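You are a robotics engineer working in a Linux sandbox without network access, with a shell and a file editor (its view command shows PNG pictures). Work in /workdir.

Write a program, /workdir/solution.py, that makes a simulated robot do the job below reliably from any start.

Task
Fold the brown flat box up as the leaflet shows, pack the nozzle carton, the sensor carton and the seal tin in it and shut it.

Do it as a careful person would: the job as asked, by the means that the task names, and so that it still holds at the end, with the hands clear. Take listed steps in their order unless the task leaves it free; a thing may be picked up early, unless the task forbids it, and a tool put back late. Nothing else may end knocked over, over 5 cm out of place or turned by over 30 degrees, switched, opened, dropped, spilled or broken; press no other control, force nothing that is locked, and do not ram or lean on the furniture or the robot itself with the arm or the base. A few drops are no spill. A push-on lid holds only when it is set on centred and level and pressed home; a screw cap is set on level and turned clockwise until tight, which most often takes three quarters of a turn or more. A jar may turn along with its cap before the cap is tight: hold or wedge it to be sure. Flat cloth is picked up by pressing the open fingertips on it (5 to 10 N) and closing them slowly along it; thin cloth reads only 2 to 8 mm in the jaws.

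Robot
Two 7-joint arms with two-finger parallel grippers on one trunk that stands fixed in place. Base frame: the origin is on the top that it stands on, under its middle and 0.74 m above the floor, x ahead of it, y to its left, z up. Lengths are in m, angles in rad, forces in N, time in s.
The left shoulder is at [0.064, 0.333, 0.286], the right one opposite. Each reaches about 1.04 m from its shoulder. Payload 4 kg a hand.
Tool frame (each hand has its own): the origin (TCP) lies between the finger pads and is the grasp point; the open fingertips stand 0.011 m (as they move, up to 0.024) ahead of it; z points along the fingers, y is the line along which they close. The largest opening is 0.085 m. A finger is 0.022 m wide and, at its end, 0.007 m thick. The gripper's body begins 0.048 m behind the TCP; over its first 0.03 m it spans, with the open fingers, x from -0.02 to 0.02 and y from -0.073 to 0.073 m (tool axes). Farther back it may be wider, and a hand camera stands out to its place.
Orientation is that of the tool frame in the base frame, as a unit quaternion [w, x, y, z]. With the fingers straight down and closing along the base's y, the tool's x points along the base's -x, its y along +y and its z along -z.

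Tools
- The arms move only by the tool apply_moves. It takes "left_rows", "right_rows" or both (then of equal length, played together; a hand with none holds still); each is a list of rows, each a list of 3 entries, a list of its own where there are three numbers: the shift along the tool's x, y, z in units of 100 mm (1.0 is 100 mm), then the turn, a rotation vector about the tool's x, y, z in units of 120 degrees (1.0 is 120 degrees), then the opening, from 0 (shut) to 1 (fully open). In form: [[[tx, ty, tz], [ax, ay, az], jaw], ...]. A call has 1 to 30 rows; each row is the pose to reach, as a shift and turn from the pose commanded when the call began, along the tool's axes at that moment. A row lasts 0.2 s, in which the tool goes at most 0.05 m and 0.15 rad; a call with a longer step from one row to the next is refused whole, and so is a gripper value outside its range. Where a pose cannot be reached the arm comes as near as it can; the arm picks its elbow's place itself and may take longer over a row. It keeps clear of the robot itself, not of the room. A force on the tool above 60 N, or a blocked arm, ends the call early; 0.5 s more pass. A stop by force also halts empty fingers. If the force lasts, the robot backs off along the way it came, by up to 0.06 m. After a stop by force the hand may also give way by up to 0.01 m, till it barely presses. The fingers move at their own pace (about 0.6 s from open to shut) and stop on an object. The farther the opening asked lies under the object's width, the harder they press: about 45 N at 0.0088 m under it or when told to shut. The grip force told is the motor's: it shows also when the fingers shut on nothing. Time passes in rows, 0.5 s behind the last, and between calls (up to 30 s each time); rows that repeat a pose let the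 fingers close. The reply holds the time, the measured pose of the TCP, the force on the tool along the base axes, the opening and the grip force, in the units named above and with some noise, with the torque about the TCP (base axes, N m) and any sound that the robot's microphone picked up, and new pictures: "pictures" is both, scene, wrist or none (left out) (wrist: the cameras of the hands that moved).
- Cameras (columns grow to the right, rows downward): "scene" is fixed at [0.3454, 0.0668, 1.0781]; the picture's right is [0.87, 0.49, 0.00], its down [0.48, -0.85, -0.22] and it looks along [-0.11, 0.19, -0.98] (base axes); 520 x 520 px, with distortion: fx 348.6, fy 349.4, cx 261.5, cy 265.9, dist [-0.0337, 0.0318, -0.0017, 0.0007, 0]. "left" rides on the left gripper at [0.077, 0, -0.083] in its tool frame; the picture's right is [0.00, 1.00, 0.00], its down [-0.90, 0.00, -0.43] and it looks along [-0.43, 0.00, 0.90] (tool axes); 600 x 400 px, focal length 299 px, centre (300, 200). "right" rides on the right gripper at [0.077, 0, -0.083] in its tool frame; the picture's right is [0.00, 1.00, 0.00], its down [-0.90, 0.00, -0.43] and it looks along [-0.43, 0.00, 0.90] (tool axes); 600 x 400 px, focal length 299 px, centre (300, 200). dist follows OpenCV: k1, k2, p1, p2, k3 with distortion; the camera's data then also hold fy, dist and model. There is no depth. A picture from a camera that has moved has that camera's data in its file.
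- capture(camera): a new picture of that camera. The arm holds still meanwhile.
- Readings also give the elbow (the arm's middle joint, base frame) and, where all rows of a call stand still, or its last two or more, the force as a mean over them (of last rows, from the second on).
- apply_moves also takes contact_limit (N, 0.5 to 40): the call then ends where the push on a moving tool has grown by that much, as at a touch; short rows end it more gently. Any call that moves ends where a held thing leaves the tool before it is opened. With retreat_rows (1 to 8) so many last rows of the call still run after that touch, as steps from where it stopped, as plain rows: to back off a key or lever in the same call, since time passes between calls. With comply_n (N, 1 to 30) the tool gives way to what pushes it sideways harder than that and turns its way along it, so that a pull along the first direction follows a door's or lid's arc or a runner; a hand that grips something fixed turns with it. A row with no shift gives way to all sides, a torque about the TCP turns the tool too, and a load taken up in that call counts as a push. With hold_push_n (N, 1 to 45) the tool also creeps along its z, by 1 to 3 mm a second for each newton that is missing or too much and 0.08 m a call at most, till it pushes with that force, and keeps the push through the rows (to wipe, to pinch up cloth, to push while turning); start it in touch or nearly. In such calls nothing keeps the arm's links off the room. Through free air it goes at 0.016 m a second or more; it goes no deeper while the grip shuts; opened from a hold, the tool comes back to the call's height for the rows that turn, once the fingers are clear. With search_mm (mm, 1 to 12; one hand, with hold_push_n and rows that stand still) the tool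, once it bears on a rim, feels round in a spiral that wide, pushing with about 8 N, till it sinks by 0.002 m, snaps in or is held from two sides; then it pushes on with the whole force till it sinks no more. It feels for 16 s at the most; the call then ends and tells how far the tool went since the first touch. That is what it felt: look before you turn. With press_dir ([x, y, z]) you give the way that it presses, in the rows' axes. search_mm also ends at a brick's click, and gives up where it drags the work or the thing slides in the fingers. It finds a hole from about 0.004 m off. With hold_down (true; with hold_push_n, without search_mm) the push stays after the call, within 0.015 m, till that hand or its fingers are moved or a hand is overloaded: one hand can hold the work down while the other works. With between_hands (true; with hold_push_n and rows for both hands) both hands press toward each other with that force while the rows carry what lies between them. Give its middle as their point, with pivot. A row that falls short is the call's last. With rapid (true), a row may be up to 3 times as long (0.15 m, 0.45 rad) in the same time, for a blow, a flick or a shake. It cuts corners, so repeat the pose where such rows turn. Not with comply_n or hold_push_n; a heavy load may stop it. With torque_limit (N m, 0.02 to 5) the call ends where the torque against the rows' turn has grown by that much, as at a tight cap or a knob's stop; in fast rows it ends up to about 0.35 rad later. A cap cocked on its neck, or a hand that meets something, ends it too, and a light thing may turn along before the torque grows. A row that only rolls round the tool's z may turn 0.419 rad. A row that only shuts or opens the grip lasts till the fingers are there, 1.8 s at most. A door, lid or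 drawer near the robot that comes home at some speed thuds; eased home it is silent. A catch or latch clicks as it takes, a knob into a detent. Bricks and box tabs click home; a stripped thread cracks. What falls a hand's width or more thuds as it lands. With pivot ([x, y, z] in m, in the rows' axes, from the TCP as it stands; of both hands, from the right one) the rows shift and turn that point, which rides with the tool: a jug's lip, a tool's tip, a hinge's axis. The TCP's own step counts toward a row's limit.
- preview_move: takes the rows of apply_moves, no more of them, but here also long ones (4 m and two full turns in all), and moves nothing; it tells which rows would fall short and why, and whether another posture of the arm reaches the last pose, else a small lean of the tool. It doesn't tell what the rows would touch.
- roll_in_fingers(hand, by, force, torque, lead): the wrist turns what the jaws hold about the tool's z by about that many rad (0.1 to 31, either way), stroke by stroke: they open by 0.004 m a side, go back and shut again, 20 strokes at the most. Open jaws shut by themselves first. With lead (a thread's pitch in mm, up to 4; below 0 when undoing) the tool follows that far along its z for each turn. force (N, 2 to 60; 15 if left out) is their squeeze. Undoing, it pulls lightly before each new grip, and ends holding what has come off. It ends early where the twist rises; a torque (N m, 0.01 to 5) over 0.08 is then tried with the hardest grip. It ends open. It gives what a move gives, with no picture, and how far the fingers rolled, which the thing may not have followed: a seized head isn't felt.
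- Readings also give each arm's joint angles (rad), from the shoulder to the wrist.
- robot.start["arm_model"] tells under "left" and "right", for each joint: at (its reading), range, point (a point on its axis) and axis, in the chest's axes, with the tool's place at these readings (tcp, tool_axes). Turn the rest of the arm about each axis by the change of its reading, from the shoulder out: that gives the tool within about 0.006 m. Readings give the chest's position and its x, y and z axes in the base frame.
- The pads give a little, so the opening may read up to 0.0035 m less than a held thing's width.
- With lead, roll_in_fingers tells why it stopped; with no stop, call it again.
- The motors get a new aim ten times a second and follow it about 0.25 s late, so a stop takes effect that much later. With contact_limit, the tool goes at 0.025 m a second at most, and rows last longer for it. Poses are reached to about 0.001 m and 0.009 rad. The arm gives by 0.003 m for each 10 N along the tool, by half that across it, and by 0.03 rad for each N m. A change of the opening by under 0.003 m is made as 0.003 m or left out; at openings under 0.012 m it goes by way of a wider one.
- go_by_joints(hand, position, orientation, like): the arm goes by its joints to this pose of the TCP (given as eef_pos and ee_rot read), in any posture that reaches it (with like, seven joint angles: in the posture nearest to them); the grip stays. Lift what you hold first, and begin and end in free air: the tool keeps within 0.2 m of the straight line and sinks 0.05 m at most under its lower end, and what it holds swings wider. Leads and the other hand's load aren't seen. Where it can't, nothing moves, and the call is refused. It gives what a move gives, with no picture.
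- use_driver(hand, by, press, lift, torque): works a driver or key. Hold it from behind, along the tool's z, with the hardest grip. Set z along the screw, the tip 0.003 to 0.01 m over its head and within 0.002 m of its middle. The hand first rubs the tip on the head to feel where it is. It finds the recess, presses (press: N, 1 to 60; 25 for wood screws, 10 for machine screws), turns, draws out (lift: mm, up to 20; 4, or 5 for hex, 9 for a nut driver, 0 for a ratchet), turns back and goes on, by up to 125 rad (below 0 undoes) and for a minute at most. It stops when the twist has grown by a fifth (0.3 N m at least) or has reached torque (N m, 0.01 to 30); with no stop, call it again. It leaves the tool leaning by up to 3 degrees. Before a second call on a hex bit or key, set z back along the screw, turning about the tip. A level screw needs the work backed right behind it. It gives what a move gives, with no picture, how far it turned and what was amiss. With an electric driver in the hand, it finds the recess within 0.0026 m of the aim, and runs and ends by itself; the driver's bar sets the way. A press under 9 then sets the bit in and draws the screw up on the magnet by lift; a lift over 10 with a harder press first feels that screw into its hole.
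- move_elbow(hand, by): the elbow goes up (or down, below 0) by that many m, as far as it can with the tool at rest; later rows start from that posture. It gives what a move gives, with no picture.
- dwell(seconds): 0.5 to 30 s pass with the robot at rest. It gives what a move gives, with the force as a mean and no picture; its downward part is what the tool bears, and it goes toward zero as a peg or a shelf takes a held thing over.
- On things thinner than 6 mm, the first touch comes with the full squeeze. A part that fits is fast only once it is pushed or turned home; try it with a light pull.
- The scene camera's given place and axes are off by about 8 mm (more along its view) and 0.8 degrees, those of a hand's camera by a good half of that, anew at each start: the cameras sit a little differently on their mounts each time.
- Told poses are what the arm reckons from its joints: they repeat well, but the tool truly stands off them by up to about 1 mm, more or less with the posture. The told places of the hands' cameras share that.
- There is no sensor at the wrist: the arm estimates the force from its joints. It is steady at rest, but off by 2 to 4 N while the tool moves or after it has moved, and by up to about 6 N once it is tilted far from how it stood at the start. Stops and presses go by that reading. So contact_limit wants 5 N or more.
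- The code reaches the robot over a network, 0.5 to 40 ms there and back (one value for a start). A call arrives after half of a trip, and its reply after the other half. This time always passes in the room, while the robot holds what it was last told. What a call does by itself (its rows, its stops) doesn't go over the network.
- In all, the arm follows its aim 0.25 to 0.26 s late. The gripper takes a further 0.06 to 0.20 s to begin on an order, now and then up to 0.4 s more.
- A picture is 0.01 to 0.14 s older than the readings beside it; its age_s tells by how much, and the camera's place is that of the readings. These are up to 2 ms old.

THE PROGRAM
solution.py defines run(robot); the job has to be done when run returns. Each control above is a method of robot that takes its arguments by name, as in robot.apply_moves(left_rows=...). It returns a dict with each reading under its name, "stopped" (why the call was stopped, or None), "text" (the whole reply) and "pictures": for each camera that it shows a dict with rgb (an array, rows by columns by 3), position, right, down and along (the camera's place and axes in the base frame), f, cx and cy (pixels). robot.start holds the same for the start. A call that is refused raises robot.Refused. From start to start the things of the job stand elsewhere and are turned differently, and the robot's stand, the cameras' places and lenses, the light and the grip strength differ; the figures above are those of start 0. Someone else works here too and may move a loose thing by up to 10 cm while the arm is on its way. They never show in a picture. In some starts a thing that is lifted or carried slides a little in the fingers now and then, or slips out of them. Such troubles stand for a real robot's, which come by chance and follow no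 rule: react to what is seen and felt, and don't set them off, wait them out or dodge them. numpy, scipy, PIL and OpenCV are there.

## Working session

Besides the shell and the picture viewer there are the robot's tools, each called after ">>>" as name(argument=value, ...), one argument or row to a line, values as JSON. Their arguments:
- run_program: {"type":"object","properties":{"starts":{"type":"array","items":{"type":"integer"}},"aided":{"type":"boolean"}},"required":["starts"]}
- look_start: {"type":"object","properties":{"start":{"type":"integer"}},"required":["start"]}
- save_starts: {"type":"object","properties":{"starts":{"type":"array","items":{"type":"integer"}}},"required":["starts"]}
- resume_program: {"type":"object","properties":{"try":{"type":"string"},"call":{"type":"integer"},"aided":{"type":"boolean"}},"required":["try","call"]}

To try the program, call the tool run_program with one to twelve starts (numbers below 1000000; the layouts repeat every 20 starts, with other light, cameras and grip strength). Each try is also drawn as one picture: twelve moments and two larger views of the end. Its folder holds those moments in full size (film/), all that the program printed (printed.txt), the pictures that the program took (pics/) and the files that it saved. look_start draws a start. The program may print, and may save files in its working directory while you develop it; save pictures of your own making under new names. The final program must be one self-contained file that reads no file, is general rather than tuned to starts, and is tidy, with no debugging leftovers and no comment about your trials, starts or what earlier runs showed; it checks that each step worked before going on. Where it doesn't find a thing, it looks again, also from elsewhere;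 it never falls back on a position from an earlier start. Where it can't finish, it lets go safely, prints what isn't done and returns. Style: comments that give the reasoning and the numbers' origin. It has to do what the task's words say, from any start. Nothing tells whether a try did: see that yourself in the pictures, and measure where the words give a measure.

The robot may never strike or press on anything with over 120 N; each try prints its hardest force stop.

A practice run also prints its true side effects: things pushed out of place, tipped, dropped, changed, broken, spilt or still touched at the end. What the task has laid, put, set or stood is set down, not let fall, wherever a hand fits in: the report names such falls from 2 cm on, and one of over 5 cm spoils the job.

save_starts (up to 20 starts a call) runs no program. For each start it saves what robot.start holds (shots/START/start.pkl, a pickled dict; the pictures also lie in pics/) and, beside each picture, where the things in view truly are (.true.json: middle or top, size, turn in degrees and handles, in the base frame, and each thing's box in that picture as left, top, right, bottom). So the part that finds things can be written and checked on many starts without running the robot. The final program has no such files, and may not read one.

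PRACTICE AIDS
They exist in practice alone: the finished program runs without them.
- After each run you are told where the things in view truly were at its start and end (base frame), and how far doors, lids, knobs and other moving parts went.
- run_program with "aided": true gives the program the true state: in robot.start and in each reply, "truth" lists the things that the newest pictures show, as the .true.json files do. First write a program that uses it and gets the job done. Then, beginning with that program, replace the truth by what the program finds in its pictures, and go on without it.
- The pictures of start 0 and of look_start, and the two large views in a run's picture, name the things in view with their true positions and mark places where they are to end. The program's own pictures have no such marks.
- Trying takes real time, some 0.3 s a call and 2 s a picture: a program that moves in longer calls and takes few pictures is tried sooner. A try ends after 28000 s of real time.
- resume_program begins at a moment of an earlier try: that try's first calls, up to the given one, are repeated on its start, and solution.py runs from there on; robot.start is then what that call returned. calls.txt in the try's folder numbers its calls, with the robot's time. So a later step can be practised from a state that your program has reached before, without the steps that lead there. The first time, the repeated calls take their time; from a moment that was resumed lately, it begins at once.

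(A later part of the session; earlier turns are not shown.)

```bash
cd /workdir && cat mk.sh && wc -l src/*.py dev/*.py && cat src/a_geometry.py
```

```text
#!/bin/sh
cd /workdir && cat src/a_geometry.py src/c_plan.py src/d_job.py dev/aided.py "$@" > solution.py
  329 src/a_geometry.py
  351 src/c_plan.py
  151 src/d_job.py
   75 dev/aided.py
  153 dev/base.py
   37 dev/kin0.py
   17 dev/maps.py
   27 dev/ortho.py
   15 dev/t1.py
   21 dev/t10.py
   19 dev/t2.py
   18 dev/t3.py
   20 dev/t4.py
   51 dev/t5.py
   34 dev/t6.py
   34 dev/t7.py
   23 dev/t8.py
   11 dev/t9.py
 1386 total
import re
from collections import namedtuple
from functools import lru_cache
from itertools import product

import cv2
import numpy as np
from scipy.optimize import least_squares
from scipy.spatial import cKDTree
from scipy.spatial.transform import Rotation

rad = np.radians
X, Y, Z = np.eye(3)


class Snag(Exception):
    """A step did not go as planned; the hands back off and it is tried again."""


class GiveUp(Exception):
    """The job cannot be finished."""


def unit(v):
    v = np.asarray(v, float)
    return v / np.maximum(np.linalg.norm(v, axis=-1, keepdims=True), 1e-12)


def rot(vector):
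    return cv2.Rodrigues(np.asarray(vector, float))[0]


def rot_vector(R):
    return Rotation.from_matrix(R).as_rotvec()


def wrap(angle):
    return (angle + np.pi) % (2 * np.pi) - np.pi


def heading(angle):
    return np.array([np.cos(angle), np.sin(angle), 0.0])


def placed(place, points):
    """Points given in the frame of a thing that lies at place = (x, y, yaw)."""
    return np.asarray(points) @ rot(Z * place[2]).T + [place[0], place[1], 0]


def unplaced(place, points):
    return (np.asarray(points) - [place[0], place[1], 0]) @ rot(Z * place[2])


def downward(camera_side, lean_x=0.0, lean_y=0.0):
    """Fingers down, the tool's x along camera_side, the wrist leant toward its x and y (degrees)."""
    x = unit(camera_side)
    return np.column_stack([x, np.cross(-Z, x), -Z]) @ rot(-Y * rad(lean_x)) @ rot(X * rad(lean_y))


# ---------------------------------------------------------------------------------------------
# The blank. Its frame has the origin under the middle of the base, +y toward the lid. The
# outline and the creases are measured from straight-down pictures of the flat blank.
# ---------------------------------------------------------------------------------------------

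CARD = 0.003  # thickness; the creases turn about its middle
Panel = namedtuple("Panel", "parent crease outward outline")


def _panels():
    def mirrored(half):
        return half + [(-x, y) for x, y in half[::-1]]

    def panel(parent, crease, outward, outline, side=1):
        flip = np.array([side, 1, 1])
        points = np.array([(x, y, 0) for x, y in outline[::side]]) / 1000 * flip + Z * CARD / 2
        return Panel(parent, np.array([*crease, 0]) / 1000 * flip + Z * CARD / 2, outward * flip, points)

    # In mm, each outline counter-clockwise.
    panels = {
        "base": panel(None, (0, 0), Y, mirrored([(86.5, -81.5), (86.5, 81.5)])),
        "front": panel("base", (0, -81.5), -Y, mirrored([(87.7, -130.7), (87.7, -81.5)])),
        "top": panel("front", (0, -130.7), -Y, mirrored([(84, -137.3), (84, -130.7)])),
        "inner": panel("top", (0, -137.3), -Y, mirrored(
            [(30.5, -186.4), (31, -189.4), (63.5, -189.4), (64, -186.4), (80.6, -186.4), (83.6, -137.3)])),
        "back": panel("base", (0, 81.5), Y, mirrored([(86.5, 81.5), (86.5, 130.7)])),
        "lid": panel("back", (0, 130.7), Y, mirrored([(83, 130.7), (83, 283.7)])),
        "flap": panel("lid", (0, 283.7), Y, mirrored([(77.5, 283.7), (66, 324.3)])),
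    }
    for side, tag in ((1, "+"), (-1, "-")):
        panels["side" + tag] = panel(
            "base", (86.5, 0), X, [(86.5, -78), (135.7, -78), (135.7, 78), (86.5, 78)], side)
        panels["front ear" + tag] = panel(
            "side" + tag, (112, -78), -Y, [(89.5, -140.3), (124, -140.3), (134, -121), (134, -78), (89.5, -78)], side)
        panels["back ear" + tag] = panel(
            "side" + tag, (112, 78), Y, [(90, 78), (134, 78), (134, 114.5), (124.3, 133.6), (90, 133.6)], side)
        panels["wing" + tag] = panel(
            "lid", (82, 207), X,
            [(82, 136), (95.3, 141), (111, 157.6), (123.3, 181), (123.3, 260.6), (82, 275.5)], side)
    return panels


PANELS = _panels()
SIGN = {"+": 1, "-": -1}


def panel_frames(angles):
    """For each panel the turn and shift that take it from the flat blank to the given folds (degrees)."""
    frames = {}
    for name, panel in PANELS.items():
        if panel.parent is None:
            frames[name] = np.eye(3), np.zeros(3)
            continue
        R, t = frames[panel.parent]
        fold = rot(np.cross(panel.outward, Z) * rad(angles.get(name, 0)))
        frames[name] = R @ fold, R @ (panel.crease - fold @ panel.crease) + t
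    return frames


def along_outline(outline, spacing):
    """Evenly spread points on a closed outline, and the direction of the outline at each."""
    points, directions = [], []
    for a, b in zip(outline, np.roll(outline, -1, axis=0)):
        count = max(1, round(np.linalg.norm(b - a) / spacing))
        points += [a + (b - a) * (i + 0.5) / count for i in range(count)]
        directions += [unit(b - a)] * count
    return np.array(points), np.array(directions)


RIMS = {name: np.vstack([along_outline(panel.outline, 0.012)[0], panel.outline]) for name, panel in PANELS.items()}


def card_points(angles, without=()):
    """Points on the rims of all panels, in the box's frame."""
    return np.vstack([RIMS[name] @ R.T + t for name, (R, t) in panel_frames(angles).items() if name not in without])


def raised(points):
    return points[points[:, 2] > 0.008]


# ---------------------------------------------------------------------------------------------
# The robot
# ---------------------------------------------------------------------------------------------

HANDS = ("left", "right")
OTHER = {"left": "right", "right": "left"}
SHOULDER = {"left": np.array([0.06, 0.33, 0.286]), "right": np.array([0.06, -0.33, 0.286])}
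WRIST = 0.3095  # from the arm model: the wrist's axes cross this far behind the TCP
OPEN = 0.085
PAD = 0.011  # half a finger's width
FINGER = 0.007  # its thickness at the end
HIGH = 0.32  # TCP height for travel: the fingertips pass over the leaflet's top (0.265)


def tip(gap):
    """How far the fingertips stand ahead of the TCP: they swing on 57 mm links, from 0.011 to 0.024."""
    sine = gap / 2 / 0.05715 - 0.1028
    return 0.024 + 0.05715 * (np.sqrt(1 - sine ** 2) - 0.9947)


def tool_balls(gap):
    """The hand, its camera and the arm up to the wrist as balls (x, y, z, radius) in the tool frame."""
    half, end = gap / 2, tip(gap)
    balls = [(0, 0, -0.075, 0.040), (0, 0, -0.115, 0.043), (0.077, 0, -0.088, 0.031), (0.05, 0, -0.118, 0.028)]
    balls += [(0, 0, -back, 0.049) for back in (0.165, 0.215, 0.265, WRIST)]
    for s in (-1, 1):
        balls += [(0, s * (half + 0.002), end - 0.010, 0.011), (0, s * (half + 0.005), end - 0.030, 0.013),
                  (0, s * (half + 0.014), end - 0.053, 0.018), (0, s * (0.043 + 0.12 * gap), -0.062, 0.022),
                  (0.058, s * 0.02, -0.155, 0.033)]
    return np.array(balls)


def arm_balls(hand, p, R, gap, elbow=None):
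    """The whole arm as balls in the base frame. Its links are 0.421 and 0.314 long; the elbow is up, unless given."""
    balls = tool_balls(gap)
    shoulder, wrist = SHOULDER[hand], p - WRIST * R[:, 2]
    if elbow is None:
        way, span = unit(wrist - shoulder), np.linalg.norm(wrist - shoulder)
        along = (0.421 ** 2 - 0.314 ** 2 + span ** 2) / (2 * span)
        elbow = shoulder + along * way + np.sqrt(max(0.421 ** 2 - along ** 2, 0)) * unit(Z - way * way[2])
    links = np.vstack([np.linspace(wrist, elbow, 6)[1:], np.linspace(elbow, shoulder, 7)[1:]])
    return np.vstack([np.column_stack([p + balls[:, :3] @ R.T, balls[:, 3]]), np.column_stack([links, np.full(11, 0.05)])])


def ball_gap(a, b):
    return (np.linalg.norm(a[:, None, :3] - b[:, :3], axis=-1) - a[:, 3:] - b[:, 3]).min()


def to_polar(hand, p, R):
    """A pose as the arm sees it: bearing and reach of the wrist, height, lean, and roll from the bearing."""
    wrist = p - WRIST * R[:, 2] - SHOULDER[hand]
    bearing = np.arctan2(wrist[1], wrist[0])
    local = rot(-Z * bearing) @ R
    lean = unit(np.cross(-Z, local[:, 2])) * np.arccos(np.clip(-local[2, 2], -1, 1))
    x = rot(-lean) @ local[:, 0]
    return np.array([bearing, np.hypot(wrist[0], wrist[1]), p[2], lean[0], lean[1], np.arctan2(x[1], x[0])])


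def from_polar(hand, polar):
    bearing, reach, height, lean_x, lean_y, roll = polar
    R = rot(Z * bearing) @ rot([lean_x, lean_y, 0]) @ downward(heading(roll))
    p = SHOULDER[hand] + reach * heading(bearing) + WRIST * R[:, 2]
    return np.array([p[0], p[1], height]), R


class Arms:
    """Moves the hands through poses in the base frame, keeping track of what each was last told."""

    def __init__(self, robot):
        self.robot = robot
        self.reading = robot.start
        self.p, self.R, self.gap = {}, {}, {}
        self.sounds = ""
        for hand in HANDS:
            self.p[hand], self.R[hand] = self.measured(hand)
            self.gap[hand] = min(OPEN, self.reading[hand + "_finger_gap"])

    def measured(self, hand):
        w, x, y, z = self.reading[hand + "_ee_rot"]
        return np.array(self.reading[hand + "_eef_pos"], float), Rotation.from_quat([x, y, z, w]).as_matrix()

    def force(self, hand):
        return np.array(self.reading[hand + "_contact_force"], float)

    def opening(self, hand):
        return self.reading[hand + "_finger_gap"]

    def rows(self, hand, poses):
        p0, R0 = self.p[hand], self.R[hand]
        return [[(R0.T @ (p - p0) / 0.1).tolist(), (rot_vector(R0.T @ R) / rad(120)).tolist(), float(gap / OPEN)]
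                for p, R, gap in poses]

    def play(self, hand, poses, carrying=False, **options):
        """Goes through (p, R, gap) poses, one a row. Returns False if a contact limit ended the move."""
        while poses:
            batch, poses = poses[:30], poses[30:]
            self.reading = self.robot.apply_moves(**{hand + "_rows": self.rows(hand, batch)}, **options)
            self.p[hand], self.R[hand], self.gap[hand] = batch[-1]
            text, stopped = self.reading["text"], self.reading["stopped"]
            self.sounds += " ".join(re.findall(r"heard: (.*)", text))
            if not stopped and "out of reach" not in text:
                continue
            self.p[hand], self.R[hand] = self.measured(hand)
            row = re.search(r"row (\d+)", stopped or text)
            done = min(int(row.group(1)), len(batch)) if row else len(batch)
            self.gap[hand] = batch[done - 1][2]
            if stopped and "left the tool" in stopped and not carrying:
                # Card that was only pressed on counts as held; leaving it is meant.
                rest = batch[done - 1:] + poses
                poses = self.line(hand, *rest[0], step=0.02) + rest[1:]
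            elif stopped and "contact_limit" in options and "passed its limit" not in stopped:
                return False
            else:
                raise Snag(stopped or f"the {hand} hand did not reach its pose")
        return True

    def line(self, hand, p, R=None, gap=None, step=0.04, start=None):
        """Poses on a straight line, within the 0.05 m and 0.15 rad that a row may go."""
        p0, R0, gap0 = start or (self.p[hand], self.R[hand], self.gap[hand])
        turn = rot_vector(R0.T @ (R0 if R is None else R))
        count = max(1, int(np.ceil(max(np.linalg.norm(p - p0) / step, np.linalg.norm(turn) / min(0.13, 5 * step)))))
        return [(p0 + (p - p0) * f, R0 @ rot(turn * f), gap0 if gap is None else gap)
                for f in np.arange(1, count + 1) / count]

    def go(self, hand, p, R=None, gap=None, step=0.04, **options):
        return self.play(hand, self.line(hand, np.asarray(p, float), R, gap, step), **options)

    def follow(self, hand, ways, R, **options):
        """Goes through (point, gap, step) ways with the tool's orientation fixed."""
        poses = []
        for p, gap, step in ways:
            poses += self.line(hand, p, R, gap, step, poses[-1] if poses else None)
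        return self.play(hand, poses, **options)

    def grip(self, hand, gap):
        self.play(hand, [(self.p[hand], self.R[hand], gap)])

    def rise(self, hand, **options):
        p = self.p[hand]
        if p[2] < HIGH - 0.002:
            self.follow(hand, [(np.array([p[0], p[1], min(HIGH, p[2] + 0.03)]), None, 0.015),
                               (np.array([p[0], p[1], HIGH]), None, 0.045)], None, **options)

    def swing(self, hand, p, R, gap=None, **options):
        """Travels round the arm's own base, never rolling the camera past the shoulder, where the last joint ends.

        The robot does not keep its hands off each other, so bearing, reach and the hand's own
        turn are each timed early, evenly or late, whichever passes the other arm best."""
        a, b = to_polar(hand, self.p[hand], self.R[hand]), to_polar(hand, p, R)
        gap = self.gap[hand] if gap is None else gap
        other = OTHER[hand]
        still = arm_balls(other, self.p[other], self.R[other], self.gap[other], self.reading[other + "_elbow"])

        def poses(timing, count):
            f = np.arange(count + 1)[:, None] / count
            shares = np.hstack([f, np.minimum(2 * f, 1), np.maximum(2 * f - 1, 0)])
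            return [from_polar(hand, a + (b - a) * share[[timing[0], timing[1], 0, *[timing[2]] * 3]]) for share in shares]

        best = -1, None
        for timing in product(range(3), repeat=3):
            path = poses(timing, 16)
            room = min(ball_gap(arm_balls(hand, *pose, gap), still) for pose in path[1:-1])
            if room > best[0] + 0.002:
                best = room, timing, path
            if room > 0.03:
                break
        _, timing, path = best
        longest = max(max(np.linalg.norm(p1 - p0) / 0.046, np.linalg.norm(rot_vector(R0.T @ R1)) / 0.14)
                      for (p0, R0), (p1, R1) in zip(path, path[1:]))
        count = max(1, int(np.ceil(longest * 16)))
        self.play(hand, [(*pose, gap) for pose in poses(timing, count)[1:]], **options)

    def park(self, hand):
        """Up, and out to the arm's own side."""
        self.rise(hand)
        roll = np.clip(to_polar(hand, self.p[hand], self.R[hand])[5], -2.2, 2.2)
        p, R = from_polar(hand, [rad(10) * np.sign(SHOULDER[hand][1]), 0.33, HIGH, 0, 0, roll])
        if np.linalg.norm(p - self.p[hand]) > 0.005:
            self.swing(hand, p, R)

    def elbow_up(self, hand):
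        """Takes the plain posture, with the whole arm in one upright plane."""
        polar = to_polar(hand, self.p[hand], self.R[hand])
        side = np.sign(SHOULDER[hand][1])
        x, y, z, w = Rotation.from_matrix(self.R[hand]).as_quat()
        like = [-side * polar[0], 0.1, 0, 1.7, 0, 1.3, -side * polar[5]]
        self.reading = self.robot.go_by_joints(hand=hand, position=self.p[hand].tolist(),
                                               orientation=[float(v) for v in (w, x, y, z)],
                                               like=[float(v) for v in like])
```

```bash
cd /workdir && cat src/c_plan.py
```

```text
# ---------------------------------------------------------------------------------------------
# Strokes: what a hand does to the card, in the box's frame. Each comes in many variants (spot,
# roll, lean), since the arm bases, the mast and the leaflet leave room for only some of them.
# ---------------------------------------------------------------------------------------------

Stroke = namedtuple("Stroke", "ways R cost")  # ways: (TCP, opening, step a row)

BITE = 0.009  # the finger is sent this far past a cut edge; the arm gives, and pushes with about 12 N
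PRESS = 0.011  # the holding hand is sent this far under the card's face, for 20 to 30 N
AT_EDGE = 4  # so many ways of a lift lead up to the push on the edge
HOLD_GAP = 0.06  # two fingertips this far apart keep the blank from turning


def fingertip_path(crease, outward, track, R):
    """TCP ways that lead the shut fingers' lower leading corner along (out from the crease, height, step)."""
    to_tcp = -tip(0) * R[:, 2] + outward * PAD + Z * FINGER * abs(R[2, 1])
    return [(crease * [1, 1, 0] + outward * out + Z * height + to_tcp, 0.0, step) for out, height, step in track]


def lift_track(length):
    """Flat card offers only its cut edge. Friction there carries it up to 45 degrees; then it rides on the finger."""
    track = [(length + 0.008, 0.07, 0.045), (length + 0.008, 0.008, 0.016), (length + 0.008, -0.0015, 0.005),
             (length - BITE, -0.0015, 0.0035)]
    for angle in rad([6, 12, 18, 25, 32, 40, 48]):
        step = 0.0017 if angle < 0.35 else 0.0032
        track.append(((length - BITE) * np.cos(angle), (length - BITE / 2) * np.sin(angle) - 0.001, step * max(1, length / 0.06)))
    return track


def face_track(radius, angles):
    """Where the outer face of a panel lies, that far from its crease, at these folds."""
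    return [(radius * np.cos(a) + CARD / 2 * np.sin(a), radius * np.sin(a) + CARD / 2 * (1 - np.cos(a)), 0.007)
            for a in rad(angles)]


def pushes(name, spots, track):
    """The narrow side of the fingers leads: it is flat right down to the bench, which their back is not."""
    panel = PANELS[name]
    along = np.abs(np.cross(panel.outward, Z))
    strokes = []
    for spot, side, lean in product(spots, (1, -1), (0, 10, -10, 20, -20)):
        R = downward(panel.outward * side, 0, lean)
        ways = fingertip_path(panel.crease + along * spot, panel.outward, track, R)
        strokes.append(Stroke(ways, R, 0.0003 * abs(lean) + 0.03 * abs(spot)))
    return strokes


def flap_strokes(name, length, spots, until):
    """Lifts a flat panel, bends it on to until, and follows it back so that it doesn't flick."""
    over = list(np.linspace(90, until, 8))
    track = lift_track(length) + face_track(0.73 * length, over + [until] + over[-2::-2] + [80])
    return pushes(name, spots, track + [(track[-1][0], 0.07, 0.015)])


def front_strokes():
    """The front wall comes up by the far edge of the inner wall, between or on the tabs."""
    strokes = []
    for spots, length in (((-0.012, 0, 0.012), 0.105), ((-0.047, 0.047), 0.108)):
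        track = lift_track(length) + [(0.0, 0.068, 0.007), (0.07, 0.068, 0.01), (0.075, 0.12, 0.02)]
        strokes += pushes("front", spots, track)
    return strokes


def ear_strokes(name, until):
    """The side wall stands, so the ear swings about an upright crease and the finger walks it round."""
    side, outward = SIGN[name[-1]] * X, PANELS[name].outward
    crease = side * 0.0865 + outward * 0.078 + Z * 0.022
    strokes = []
    for roll, lean in product(rad(np.arange(0, 360, 45)), (0, 12, -12, 22)):
        R = downward(heading(roll), lean)
        # The corners of the pads, at the fingers' end and level with the ear's upper edge.
        corners = np.array(list(product((-PAD, PAD), (-FINGER, FINGER), (0, -0.027)))) @ R.T
        round_ = []
        for a in rad([-30, *np.linspace(-15, until, 14)]):
            ear, face = outward * np.cos(a) - side * np.sin(a), side * np.cos(a) + outward * np.sin(a)
            round_.append(crease + 0.039 * ear + (CARD / 2 - (corners @ face).min()) * face - tip(0) * R[:, 2])
        points = round_ + round_[-2:6:-1]
        ways = [(points[0] + Z * 0.05, 0.0, 0.04), (points[0], 0.0, 0.012)] + [(p, 0.0, 0.009) for p in points[1:]]
        strokes.append(Stroke(ways + [(points[-1] + Z * 0.05, 0.0, 0.015)], R, 0.0003 * abs(lean)))
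    return strokes


def roll_strokes():
    """The inner finger lays the inner wall over and presses it down; the outer one backs the front wall."""
    wall = -0.083  # the front wall's outer face, when upright
    strokes = []
    for spot, side, lean in product((0, -0.03, 0.03), (1, -1), (0, 10, -10, 20, -20)):
        R = downward(X * side, lean)

        def way(inner_finger, height, gap, step):
            low = np.array([spot, wall + inner_finger - gap / 2, height + PAD * abs(R[2, 0])])
            return low - tip(gap) * R[:, 2], gap, step

        ways = [way(-0.095, 0.12, 0.0, 0.04), way(-0.095, 0.06, 0.0, 0.015), way(-0.02, 0.06, 0.0, 0.008),
                way(-0.02, 0.062, 0.02, 0.005), way(-0.02, 0.062, 0.044, 0.004), way(0.04, 0.062, 0.044, 0.006),
                way(0.04, 0.02, 0.044, 0.004)]
        ways += [way(gap - 0.002, 0.016, gap, 0.002) for gap in (0.036, 0.03, 0.024, 0.018, 0.012)]
        strokes.append(Stroke(ways, R, 0.0003 * abs(lean) + 0.1 * abs(spot)))
    return strokes


def holds(x_range, y_range, obstacles):
    """Both fingertips pressed on the card within these bounds, clear of the card that stands or will rise."""
    tree, balls = cKDTree(obstacles), tool_balls(HOLD_GAP)
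    strokes = []
    for roll, lean in product(rad(np.arange(0, 360, 45)), (0, 12, -12, 24, -24)):
        R = downward(heading(roll), lean)
        spread = np.abs(R[:2, 1]) * (HOLD_GAP + FINGER) / 2
        for x, y in product(np.linspace(x_range[0] + spread[0], x_range[1] - spread[0], 4),
                            np.linspace(y_range[0] + spread[1], y_range[1] - spread[1], 4)):
            p = np.array([x, y, CARD + PAD * abs(R[2, 0])]) - tip(HOLD_GAP) * R[:, 2]
            column = np.vstack([p + Z * up + balls[:, :3] @ R.T for up in (0, 0.02, 0.04)])
            if (tree.query(column)[0] - np.tile(balls[:, 3], 3)).min() > 0.005:
                ways = [(p + Z * 0.06, HOLD_GAP, 0.045), (p + Z * 0.005, HOLD_GAP, 0.015), (p - Z * PRESS, HOLD_GAP, 0.004)]
                strokes.append(Stroke(ways, R, 0.0002 * abs(lean)))
    return strokes


def swept(angles, name, folds):
    """The card that stands, and the room that one panel passes through."""
    return raised(np.vstack([card_points({**angles, name: fold}) for fold in folds]))


# ---------------------------------------------------------------------------------------------
# Choosing among the variants. A margin is the least room left, in m.
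# ---------------------------------------------------------------------------------------------

ROOMY = 0.02  # more room than this counts for nothing
ITEM_HEIGHT = 0.02
ITEMS = {"nozzle carton": (0.075, 0.044), "sensor carton": (0.085, 0.034), "seal tin": (0.051, 0.051)}


class Room:
    """What stands on the bench besides the box."""

    def __init__(self):
        self.leaflet = None  # middle of its front edge, and the way in which it leans back
        self.bench = None  # x from, x to, y from, y to
        self.items = {}  # name: place

    def on_bench(self, points):
        """How far the points lie inside the bench's edges."""
        x0, x1, y0, y1 = self.bench
        return np.minimum(points[..., :2] - [x0, y0], [x1, y1] - points[..., :2]).min(axis=-1)

    def robot_distance(self, points):
        """To the arm bases and the mast, which leans back by 1 in 4; all are about 0.1 across."""
        x, y, z = np.moveaxis(points, -1, 0)
        bases = np.maximum(np.hypot(x - 0.06, np.abs(y) - 0.33), z - 0.3)
        return np.minimum(bases, np.hypot(x + 0.25 * z, y)) - 0.05

    def leaflet_distance(self, points):
        """It is 0.42 wide, 0.193 deep and 0.265 tall, and its face slopes back by 0.52 in 1."""
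        depth, across, z = np.moveaxis(unplaced(self.leaflet, points), -1, 0)
        return np.maximum.reduce([np.abs(across) - 0.21, (0.52 * z - depth) / 1.127, z - 0.265, depth - 0.193])

    def item_distance(self, points, name):
        local = np.abs(unplaced(self.items[name], points)) - [*np.array(ITEMS[name]) / 2, ITEM_HEIGHT]
        return local.max(axis=-1)

    def hand_distance(self, points, items):
        # The robot's own guard keeps 0.008 more. The pegboard stands beyond the limits in x, before or behind.
        x = points[..., 0]
        return np.minimum.reduce([self.robot_distance(points) - 0.008, self.leaflet_distance(points), 0.56 - x, x + 0.27]
                                 + [self.item_distance(points, name) for name in items])


class Variants:
    """The variants of a stroke, with the room that each takes up on its way, and down and up from travel height."""

    def __init__(self, strokes):
        self.strokes = strokes
        self.cost = np.array([s.cost for s in strokes])
        self.camera = np.array([s.R[:, 0] for s in strokes])
        self.spot = np.array([s.ways[len(s.ways) // 2][0] for s in strokes])
        balls, wrists = [], []
        for ways, R, _ in strokes:
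            poses = [ways[i][:2] for i in self._telling(ways=strokes[0].ways)]
            poses += [(np.array([p[0], p[1], z]), gap) for p, gap, _ in (ways[0], ways[-1])[:1 + (len(ways) > 3)]
                      for z in (0.16, 0.24, HIGH)]
            balls.append(np.vstack([np.column_stack([p + tool_balls(gap)[:, :3] @ R.T, tool_balls(gap)[:, 3]])
                                    for p, gap in poses]))
            wrists.append([p - WRIST * R[:, 2] for p, _ in poses])
        self.balls, self.wrists = np.array(balls), np.array(wrists)

    @staticmethod
    def _telling(ways):
        chosen = [0]
        for i, (p, _, _) in enumerate(ways):
            if min(np.linalg.norm(p - ways[j][0]) for j in chosen) > 0.025:
                chosen.append(i)
        lowest = int(np.argmin([p[2] for p, _, _ in ways]))
        return sorted({*chosen, lowest})

    def reach(self, hand, place):
        """The elbow folds till the wrist is 0.245 from the shoulder; the last joint ends with the camera toward it."""
        arm = placed(place, self.wrists) - SHOULDER[hand]
        distance = np.linalg.norm(arm, axis=-1)
        facing = np.einsum("kni,ki->kn", unit(arm[..., :2]), unit(self.camera @ rot(Z * place[2]).T[:, :2]))
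        margins = [(np.hypot(arm[..., 0], arm[..., 1]) - 0.24) / 2, (0.72 - distance) / 2, (facing + 0.9) / 10]
        return np.minimum.reduce(margins).min(axis=1)

    def margins(self, hand, place, room, items):
        margin = np.minimum(self.reach(hand, place), ROOMY)
        able = margin > 0
        balls = self.balls[able]
        margin[able] = np.minimum(
            margin[able], (room.hand_distance(placed(place, balls[..., :3]), items) - balls[..., 3]).min(axis=1, initial=1))
        return margin


def to_segment(points, start, ends):
    """Distances on the bench plan from points (j, n, 2) to the segments from start to ends (k, 2), least over n."""
    way = ends - start
    offset = points - start
    along = np.clip(offset @ way.T / (way ** 2).sum(-1), 0, 1)
    return np.linalg.norm(offset[:, :, None] - along[..., None] * way, axis=-1).min(axis=1)


Plan = namedtuple("Plan", "score margin hand stroke hold")


class Fold:
    """A stroke of one hand while the other holds the box down."""

    def __init__(self, strokes, holding, push, obstacles):
        self.work, self.hold, self.edge, self.obstacles = Variants(strokes), Variants(holding), push, obstacles
        still = self.hold.balls[:, :len(tool_balls(0)) * 2]
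        self.apart = np.array([self._apart(balls, still) for balls in self.work.balls])
        self.cost = self.work.cost[:, None] + self.hold.cost
        if push is not None:
            self.feet = np.array([s.ways[AT_EDGE - 2][0] + tip(0) * s.R[:, 2] for s in strokes])
            # A push that passes the holding fingers far off would turn the blank under them.
            lever = np.abs((self.work.spot[:, None] - self.hold.spot) @ np.cross(push, Z))
            self.cost = self.cost + 0.05 * lever + np.maximum(lever - 0.04, 0)

    @staticmethod
    def _apart(moving, still):
        moving = moving[moving[:, 3] > 0.015]
        still = still[:, still[0, :, 3] > 0.015]
        square = (still[..., :3] ** 2).sum(-1)[..., None] + (moving[:, :3] ** 2).sum(-1) - 2 * still[..., :3] @ moving[:, :3].T
        return (np.sqrt(np.maximum(square, 0)) - still[..., 3:] - moving[:, 3]).min(axis=(1, 2))

    def plan(self, place, room, items):
        best = Plan(-1, -1, None, None, None)
        for hand in HANDS:
            other = OTHER[hand]
            work = self.work.margins(hand, place, room, items)
            if self.edge is not None:
                # The fingertip presses on the bench. Just off the bench it would catch on that edge, not the card's.
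                inside = room.on_bench(placed(place, self.feet))
                work[(inside < -0.004) & (inside > -0.036)] = -1
            j = np.flatnonzero(work > 0)
            if not len(j):
                continue
            hold = self.hold.margins(other, place, room, items)
            k = np.flatnonzero(hold > 0)
            if not len(k):
                continue
            # The forearms run from the wrists toward their bases, and may neither cross nor pass the other wrist.
            moving = placed(place, self.work.wrists[j])[..., :2]
            still = placed(place, self.hold.wrists[k, 0])[:, :2]
            forearms = np.minimum(to_segment(moving, SHOULDER[other][:2], still),
                                  to_segment(still[:, None], SHOULDER[hand][:2], moving[:, 0]).T) - 0.105
            forearms[np.sign(SHOULDER[hand][1]) * (moving[:, :1, 1] - still[:, 1]) < -0.09] = -1
            margin = np.minimum.reduce([self.apart[np.ix_(j, k)], forearms, np.minimum(work[j, None], hold[k])])
            score = np.where(margin > 0, margin - self.cost[np.ix_(j, k)], -1)
            a, b = np.unravel_index(np.argmax(score), score.shape)
            if score[a, b] > best.score:
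                best = Plan(score[a, b], margin[a, b], hand, self.work.strokes[j[a]], self.hold.strokes[k[b]])
        return best


BASE = (-0.072, 0.072), (-0.066, 0.066)  # where fingertips are well on the base
LID = (-0.068, 0.068), (0.145, 0.27)


SIDE_TO = 150
EAR_TO = 140
SIDES = ("side+", "side-")
EARS = ("front ear+", "front ear-", "back ear+", "back ear-")
LID_PARTS = ("wing+", "wing-", "flap")
TRAY = {**dict.fromkeys(SIDES + ("front", "top", "inner"), 90), **dict.fromkeys(EARS, 80)}


@lru_cache(None)
def fold_for(name):
    """The fold that brings this panel up, whichever of its fellows stand already."""
    outward = PANELS[name].outward
    walls = dict.fromkeys(SIDES, 86)
    ears = {**walls, **dict.fromkeys(EARS, 75)}
    if name in SIDES:
        obstacles = swept(walls, name, range(15, 165, 15))
        strokes = flap_strokes(name, 0.0492, (0, -0.03, 0.03, -0.06, 0.06), SIDE_TO)
        return Fold(strokes, holds(*BASE, obstacles), outward, swept({}, name, range(15, 165, 15)))
    if name in EARS:
        obstacles = swept(ears, name, range(0, 150, 15))
        return Fold(ear_strokes(name, EAR_TO), holds(*BASE, obstacles), None, swept(walls, name, (0, 30, 60)))
    if name == "front":
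        obstacles = swept(ears, name, range(15, 105, 15))
        return Fold(front_strokes(), holds(*BASE, obstacles), outward, obstacles)
    if name == "inner":
        obstacles = swept({**ears, "front": 90, "top": 60}, name, range(-60, 105, 15))
        return Fold(roll_strokes(), holds(BASE[0], (-0.01, 0.1), obstacles), None, swept(ears, "front", (45, 90)))
    obstacles = swept({**TRAY, **dict.fromkeys(LID_PARTS, 90)}, name, range(15, 180, 15))
    if name == "flap":
        strokes = flap_strokes(name, 0.0406, (0, -0.025, 0.025, -0.05, 0.05), 172)
    else:
        strokes = flap_strokes(name, 0.0413, (0.014, -0.012, 0.04), 172)
    return Fold(strokes, holds(*LID, obstacles), outward, swept(TRAY, name, range(15, 105, 15)))


@lru_cache(None)
def pinches(name):
    """Grips on a standing side wall, by which the box is slid."""
    strokes = []
    for spot, side, lean in product((0, -0.04, 0.04), (1, -1), (0, 15, -15, 30, -30)):
        R = downward(Y * side, lean)
        p = np.array([SIGN[name[-1]] * 0.0865, spot, 0.026 + PAD * abs(R[2, 0])]) - tip(0) * R[:, 2]
        strokes.append(Stroke([(p + Z * 0.06, 0.04, 0.04), (p, 0.04, 0.012)], R, 0.0002 * abs(lean) + 0.05 * abs(spot)))
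    return Variants(strokes)


def card_margin(points, place, room, items):
    """Room round the card. Flat card slips under the rims of the arm bases and the mast; standing card does not."""
    points = placed(place, points)
    margins = [room.robot_distance(raised(points)).min(initial=1), room.leaflet_distance(points).min(),
               room.on_bench(placed(place, PANELS["base"].outline)).min() + 0.005]
    return min(margins + [room.item_distance(points, name).min() for name in items])


def between(a, b, fraction):
    return np.array(a) + fraction * np.array([b[0] - a[0], b[1] - a[1], wrap(b[2] - a[2])])


def plan_slide(walls, points, start, end, room, items):
    """The hand and the grip that can slide the box from start to end, if any."""
    stages = [between(start, end, f) for f in np.linspace(0, 1, 7)]
    at_start = card_margin(points, start, room, items)
    if min(card_margin(points, place, room, items) for place in stages[1:]) < min(0.004, at_start - 0.001):
        return None
    best = Plan(-1, -1, None, None, None)
    for wall, hand in product(walls, HANDS):
        variants = pinches(wall)
        margin = np.min([variants.margins(hand, place, room, items) for place in stages], axis=0)
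        score = np.where(margin > 0.003, margin - variants.cost, -1)
        if score.max() > best.score:
            best = Plan(score.max(), margin[score.argmax()], hand, variants.strokes[score.argmax()], None)
    return best if best.hand else None
```

```bash
cd /workdir && cat src/d_job.py dev/aided.py dev/t9.py
```

```text
# ---------------------------------------------------------------------------------------------
# The job
# ---------------------------------------------------------------------------------------------

GOOD = 0.003  # a plan with this score is worth taking without moving the box first


class Job:
    def __init__(self, robot):
        self.robot = robot
        self.arms = Arms(robot)
        self.room = Room()
        self.place = None
        self.angles = {}

    def start(self):
        for hand in HANDS:
            self.arms.rise(hand)
        for hand in sorted(HANDS, key=lambda h: -abs(self.arms.p[h][1])):
            self.arms.park(hand)
            self.arms.elbow_up(hand)

    def in_world(self, stroke, place=None):
        place = self.place if place is None else place
        return [(placed(place, p), gap, step) for p, gap, step in stroke.ways], rot(Z * place[2]) @ stroke.R

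    def hover(self, hand, stroke, place=None):
        ways, R = self.in_world(stroke, place)
        p, gap, _ = ways[0]
        self.arms.rise(hand)
        self.arms.swing(hand, np.array([p[0], p[1], HIGH]), R, gap)

    def perform(self, hand, stroke, place=None, **options):
        return self.arms.follow(hand, *self.in_world(stroke, place), **options)

    def plan_fold(self, name, place):
        fold, items = fold_for(name), list(self.room.items)
        room_for_card = card_margin(fold.obstacles, place, self.room, items)
        if room_for_card < 0.002:
            return Plan(-1, -1, None, None, None)
        return fold.plan(place, self.room, items)

    def hold_down(self, hand, stroke):
        """Presses with about 28 N. The arm's stiffness varies with its posture, from 2 to 3 N a mm."""
        arms = self.arms
        self.hover(hand, stroke)
        free = arms.force(hand)[2]
        self.perform(hand, stroke)
        missing = 28 - (arms.force(hand)[2] - free)
        log("   hold force", arms.force(hand), free, "give %.4f" % (arms.measured(hand)[0] - arms.p[hand])[2])
        if missing > 20:
            raise Snag("the holding hand found no card")
        if missing > 3:
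            arms.go(hand, arms.p[hand] - Z * missing / 2400, step=0.004)

    def lift(self, hand, stroke, outward):
        """Feels where the cut edge is, by how far the arm gives, and makes the stroke from there."""
        arms = self.arms
        ways, R = self.in_world(stroke)
        outward = rot(Z * self.place[2]) @ outward
        arms.follow(hand, ways[:AT_EDGE], R)
        shift = np.zeros(3)
        for _ in range(3):
            give = (arms.measured(hand)[0] - arms.p[hand]) @ outward
            log("   give %.4f" % give, arms.force(hand))
            # A millimetre and a half of the bite goes into the pads and the blank's creep.
            shift += outward * (give + 0.0015 - BITE)
            if give > 0.003:
                return arms.follow(hand, [(p + shift, gap, step) for p, gap, step in ways[AT_EDGE - 1:]], R)
            arms.go(hand, ways[AT_EDGE - 1][0] + shift, step=0.003)
        raise Snag("the finger found no edge")

    def fold(self, name, plan):
        hand, holder = plan.hand, OTHER[plan.hand]
        log("fold", name, hand, "score %.4f margin %.4f" % plan[:2], "lean", plan.stroke.R[:, 2].round(2), plan.hold.R[:, 2].round(2), "hold", plan.hold.ways[-1][0].round(3), "at", plan.stroke.ways[2 % len(plan.stroke.ways)][0].round(3))
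        self.arms.park(hand)
        self.hold_down(holder, plan.hold)
        self.hover(hand, plan.stroke)
        if fold_for(name).edge is None:
            self.perform(hand, plan.stroke)
        else:
            self.lift(hand, plan.stroke, fold_for(name).edge)
        if name == "inner":
            self.arms.grip(hand, 0.0)
            log("   squeezed", self.arms.opening(hand), self.arms.sounds, self.arms.force(hand))
            self.peek("squeezed")
            self.arms.grip(hand, 0.03)
        self.arms.park(hand)
        self.arms.rise(holder)
        self.look(holder)

    def slide(self, plan, end):
        hand, arms = plan.hand, self.arms
        log("slide", np.round(self.place, 3), "->", np.round(end, 3), hand, plan.score)
        arms.park(OTHER[hand])
        self.hover(hand, plan.stroke)
        self.perform(hand, plan.stroke)
        arms.grip(hand, 0.0)
        if not 0.0005 < arms.opening(hand) < 0.008:
            log("opening", arms.opening(hand))
        p, R = plan.stroke.ways[-1][0], plan.stroke.R
        count = int(np.hypot(*np.subtract(end, self.place)[:2]) / 0.012 + abs(wrap(end[2] - self.place[2])) / 0.05) + 2
        stages = [between(self.place, end, f) for f in np.arange(1, count + 1) / count]
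        arms.play(hand, [(placed(place, p), rot(Z * place[2]) @ R, 0.0) for place in stages], carrying=True)
        arms.grip(hand, 0.04)
        arms.rise(hand)
        self.place = np.array(end)
        self.look(hand)

    def move_for(self, names, later):
        """Slides the box to where one of these folds can be made, and as many as may be of those that follow."""
        items = list(self.room.items)
        points = card_points(self.angles)
        walls = [name for name in SIDES if self.angles.get(name, 0) > 60]
        square = np.round(self.place[2] / np.pi) * np.pi
        found = []
        for x, y, turn in product(np.arange(0.06, 0.29, 0.015), np.arange(-0.25, 0.26, 0.025), rad([0, 12, -12])):
            place = np.array([x, y, square + turn])
            if card_margin(points, place, self.room, items) < 0.008:
                continue
            scores = [self.plan_fold(name, place).score for name in names]
            if max(scores) < -0.02:
                continue
            worth = max(scores) + sum(0.01 for s in scores if s > GOOD + 0.003)
            if min(scores) > GOOD:
                for name in later:
                    if self.plan_fold(name, place).score > GOOD + 0.003:
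                        worth += 0.004
            found.append((worth - 0.02 * np.hypot(x - self.place[0], y - self.place[1]) - 0.005 * abs(turn), place))
        for _, place in sorted(found, key=lambda f: -f[0])[:60]:
            plan = plan_slide(walls, points, self.place, place, self.room, items)
            if plan:
                return self.slide(plan, place)
        raise GiveUp("no room to fold the " + " or ".join(names))

    def fold_all(self, names, later=()):
        names = list(names)
        moved = False
        while names:
            plans = {name: self.plan_fold(name, self.place) for name in names}
            name = max(plans, key=lambda n: plans[n].score)
            stuck = moved or not any(self.angles.get(side, 0) > 60 for side in SIDES)
            if plans[name].score > GOOD or (stuck and plans[name].hand):
                self.fold(name, plans[name])
                names.remove(name)
                moved = False
            else:
                self.move_for(names, later)
                moved = True


import time
T0 = time.time()
def log(*a): print('[%3.0f]' % (time.time() - T0), *a, flush=True)
np.set_printoptions(precision=4, suppress=True, linewidth=200)
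NAMES = {'right side': 'side+', 'left side': 'side-', 'right front ear': 'front ear+', 'left front ear': 'front ear-', 'right back ear': 'back ear+', 'left back ear': 'back ear-',
         'front wall': 'front', 'wall top': 'top', 'inner wall': 'inner', 'back wall': 'back', 'lid': 'lid', 'right lid wing': 'wing+', 'left lid wing': 'wing-', 'lid flap': 'flap'}
def read_truth(rep):
    place, angles, items, leaflet = None, {}, {}, None
    T = {t['name'].replace('brown flat box', 'box').replace('box ', ''): t for t in rep.get('truth') or []}
    for n, t in T.items():
        if n in NAMES: angles[NAMES[n]] = t['now']
        if n in ITEMS: items[n] = np.array([*t['centre'][:2], rad(t['yaw'])])
        if n == 'leaflet':
            a = rad(t['yaw'] + 90); leaflet = np.array([*(np.array(t['centre'][:2]) - 0.0965 * heading(a)[:2]), a])
    if 'box' in T:
        t = T['box']; A = [np.zeros(2)]; B = [np.array(t['centre'][:2])]
        fr = panel_frames(angles)
        for n, k in NAMES.items():
            if n in T and (PANELS[k].parent == 'base' or PANELS[k].parent in angles and k in ('lid', 'top') or (k in ('flap', 'wing+', 'wing-') and 'lid' in angles and 'back' in angles)):
                R, s = fr[k]; A.append((R @ PANELS[k].crease + s)[:2]); B.append(np.array(T[n]['pivot'][:2]))
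        A, B = np.array(A), np.array(B); yaw = rad(t['yaw'])
        if len(A) > 2:
            a, b = A - A.mean(0), B - B.mean(0)
            yaw += np.clip(wrap(np.arctan2((a[:, 0] * b[:, 1] - a[:, 1] * b[:, 0]).sum(), (a * b).sum()) - yaw), -rad(0.5), rad(0.5))
        c = B.mean(0) - (rot(Z * yaw)[:2, :2] @ A.mean(0))
        place = np.array([*c, yaw])
        if t.get('tilt'): log('   TILT', t['tilt'])
    return place, angles, items, leaflet
def fmt(angles): return ' '.join('%s=%.0f' % (k.replace(' ', '_'), v) for k, v in sorted(angles.items()) if abs(v) > 1.5)

def view_pose(eye, target, camera_side):
    along = unit(np.asarray(target, float) - eye)
    down = -np.asarray(camera_side, float); down = unit(down - along * (down @ along))
    a = rad(13); Ct = np.column_stack([[0, 1, 0], [-np.cos(a), 0, -np.sin(a)], [-np.sin(a), 0, np.cos(a)]])
    R = np.column_stack([np.cross(down, along), down, along]) @ Ct.T
    return np.asarray(eye) - R @ np.array([0.077, 0, -0.083]), R

class Aided(Job):
    def take(self, rep):
        place, angles, items, leaflet = read_truth(rep)
        if place is not None: self.place = place
        self.angles.update(angles); self.room.items.update(items)
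        if leaflet is not None: self.room.leaflet = leaflet
        return angles
    def peek(self, tag):
        seen = {}
        for c in ('left', 'right', 'scene'):
            if c == 'scene' or self.arms.p[c][2] < 0.3: seen.update(self.take(self.robot.capture(camera=c)))
        log('   peek', tag, self.place, fmt(seen))
    def look(self, hand):
        self.arms.park(OTHER[hand]); self.arms.rise(hand)
        c = placed(self.place, [0, 0.06, 0])
        R = downward(X); p = np.array([max(c[0] + 0.03, 0.25), c[1], HIGH])
        if np.hypot(*(p - SHOULDER[hand])[:2]) < 0.26: p[0] = 0.32
        self.arms.swing(hand, p, R)
        self.take(self.robot.capture(camera=hand))
        log('   look #%d t=%.0f' % (self.robot.n, self.arms.reading['time']), self.place, fmt(self.angles), self.arms.sounds); self.arms.sounds = ''

class Timed:
    def __init__(s, r): s.r = r; s.start = r.start; s.Refused = r.Refused; s.t = r.start['time']; s.n = 0; s.loud = False
    def __getattr__(s, k):
        f = getattr(s.r, k)
        def g(**kw):
            t = time.time(); rep = f(**kw); s.n += 1
            rows = kw.get('left_rows') or kw.get('right_rows') or []
            h = 'left' if 'left_rows' in kw else 'right'
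            if s.loud and 'time' in rep:
                log('      #%d' % s.n, k, h if rows else '', len(rows), 'sim %.1f real %.1f' % (rep['time'] - s.t, time.time() - t), rep.get(h + '_eef_pos') if rows else '', rep.get(h + '_contact_force') if rows else '', np.round(rep.get(h + '_joint angles'), 1) if rows else '')
            for line in rep['text'].split('\n'):
                if 'out of reach' in line or 'heard' in line or 'stopped' in line: log('   !! #%d' % s.n, line[:230])
            s.t = rep.get('time', s.t)
            return rep
        return g
def run(robot):
    robot = Timed(robot)
    job = Aided(robot)
    job.room.leaflet = (-0.1, 0, np.pi); job.room.bench = (-0.3, 0.36, -0.6, 0.6)
    job.take(robot.start)
    job.start()
    job.look('left')
    job.fold_all(SIDES, EARS + ('front', 'inner'))
    job.fold_all(EARS, ('front', 'inner'))
    job.fold_all(['front'], ['inner'])
    job.fold_all(['inner'])
```

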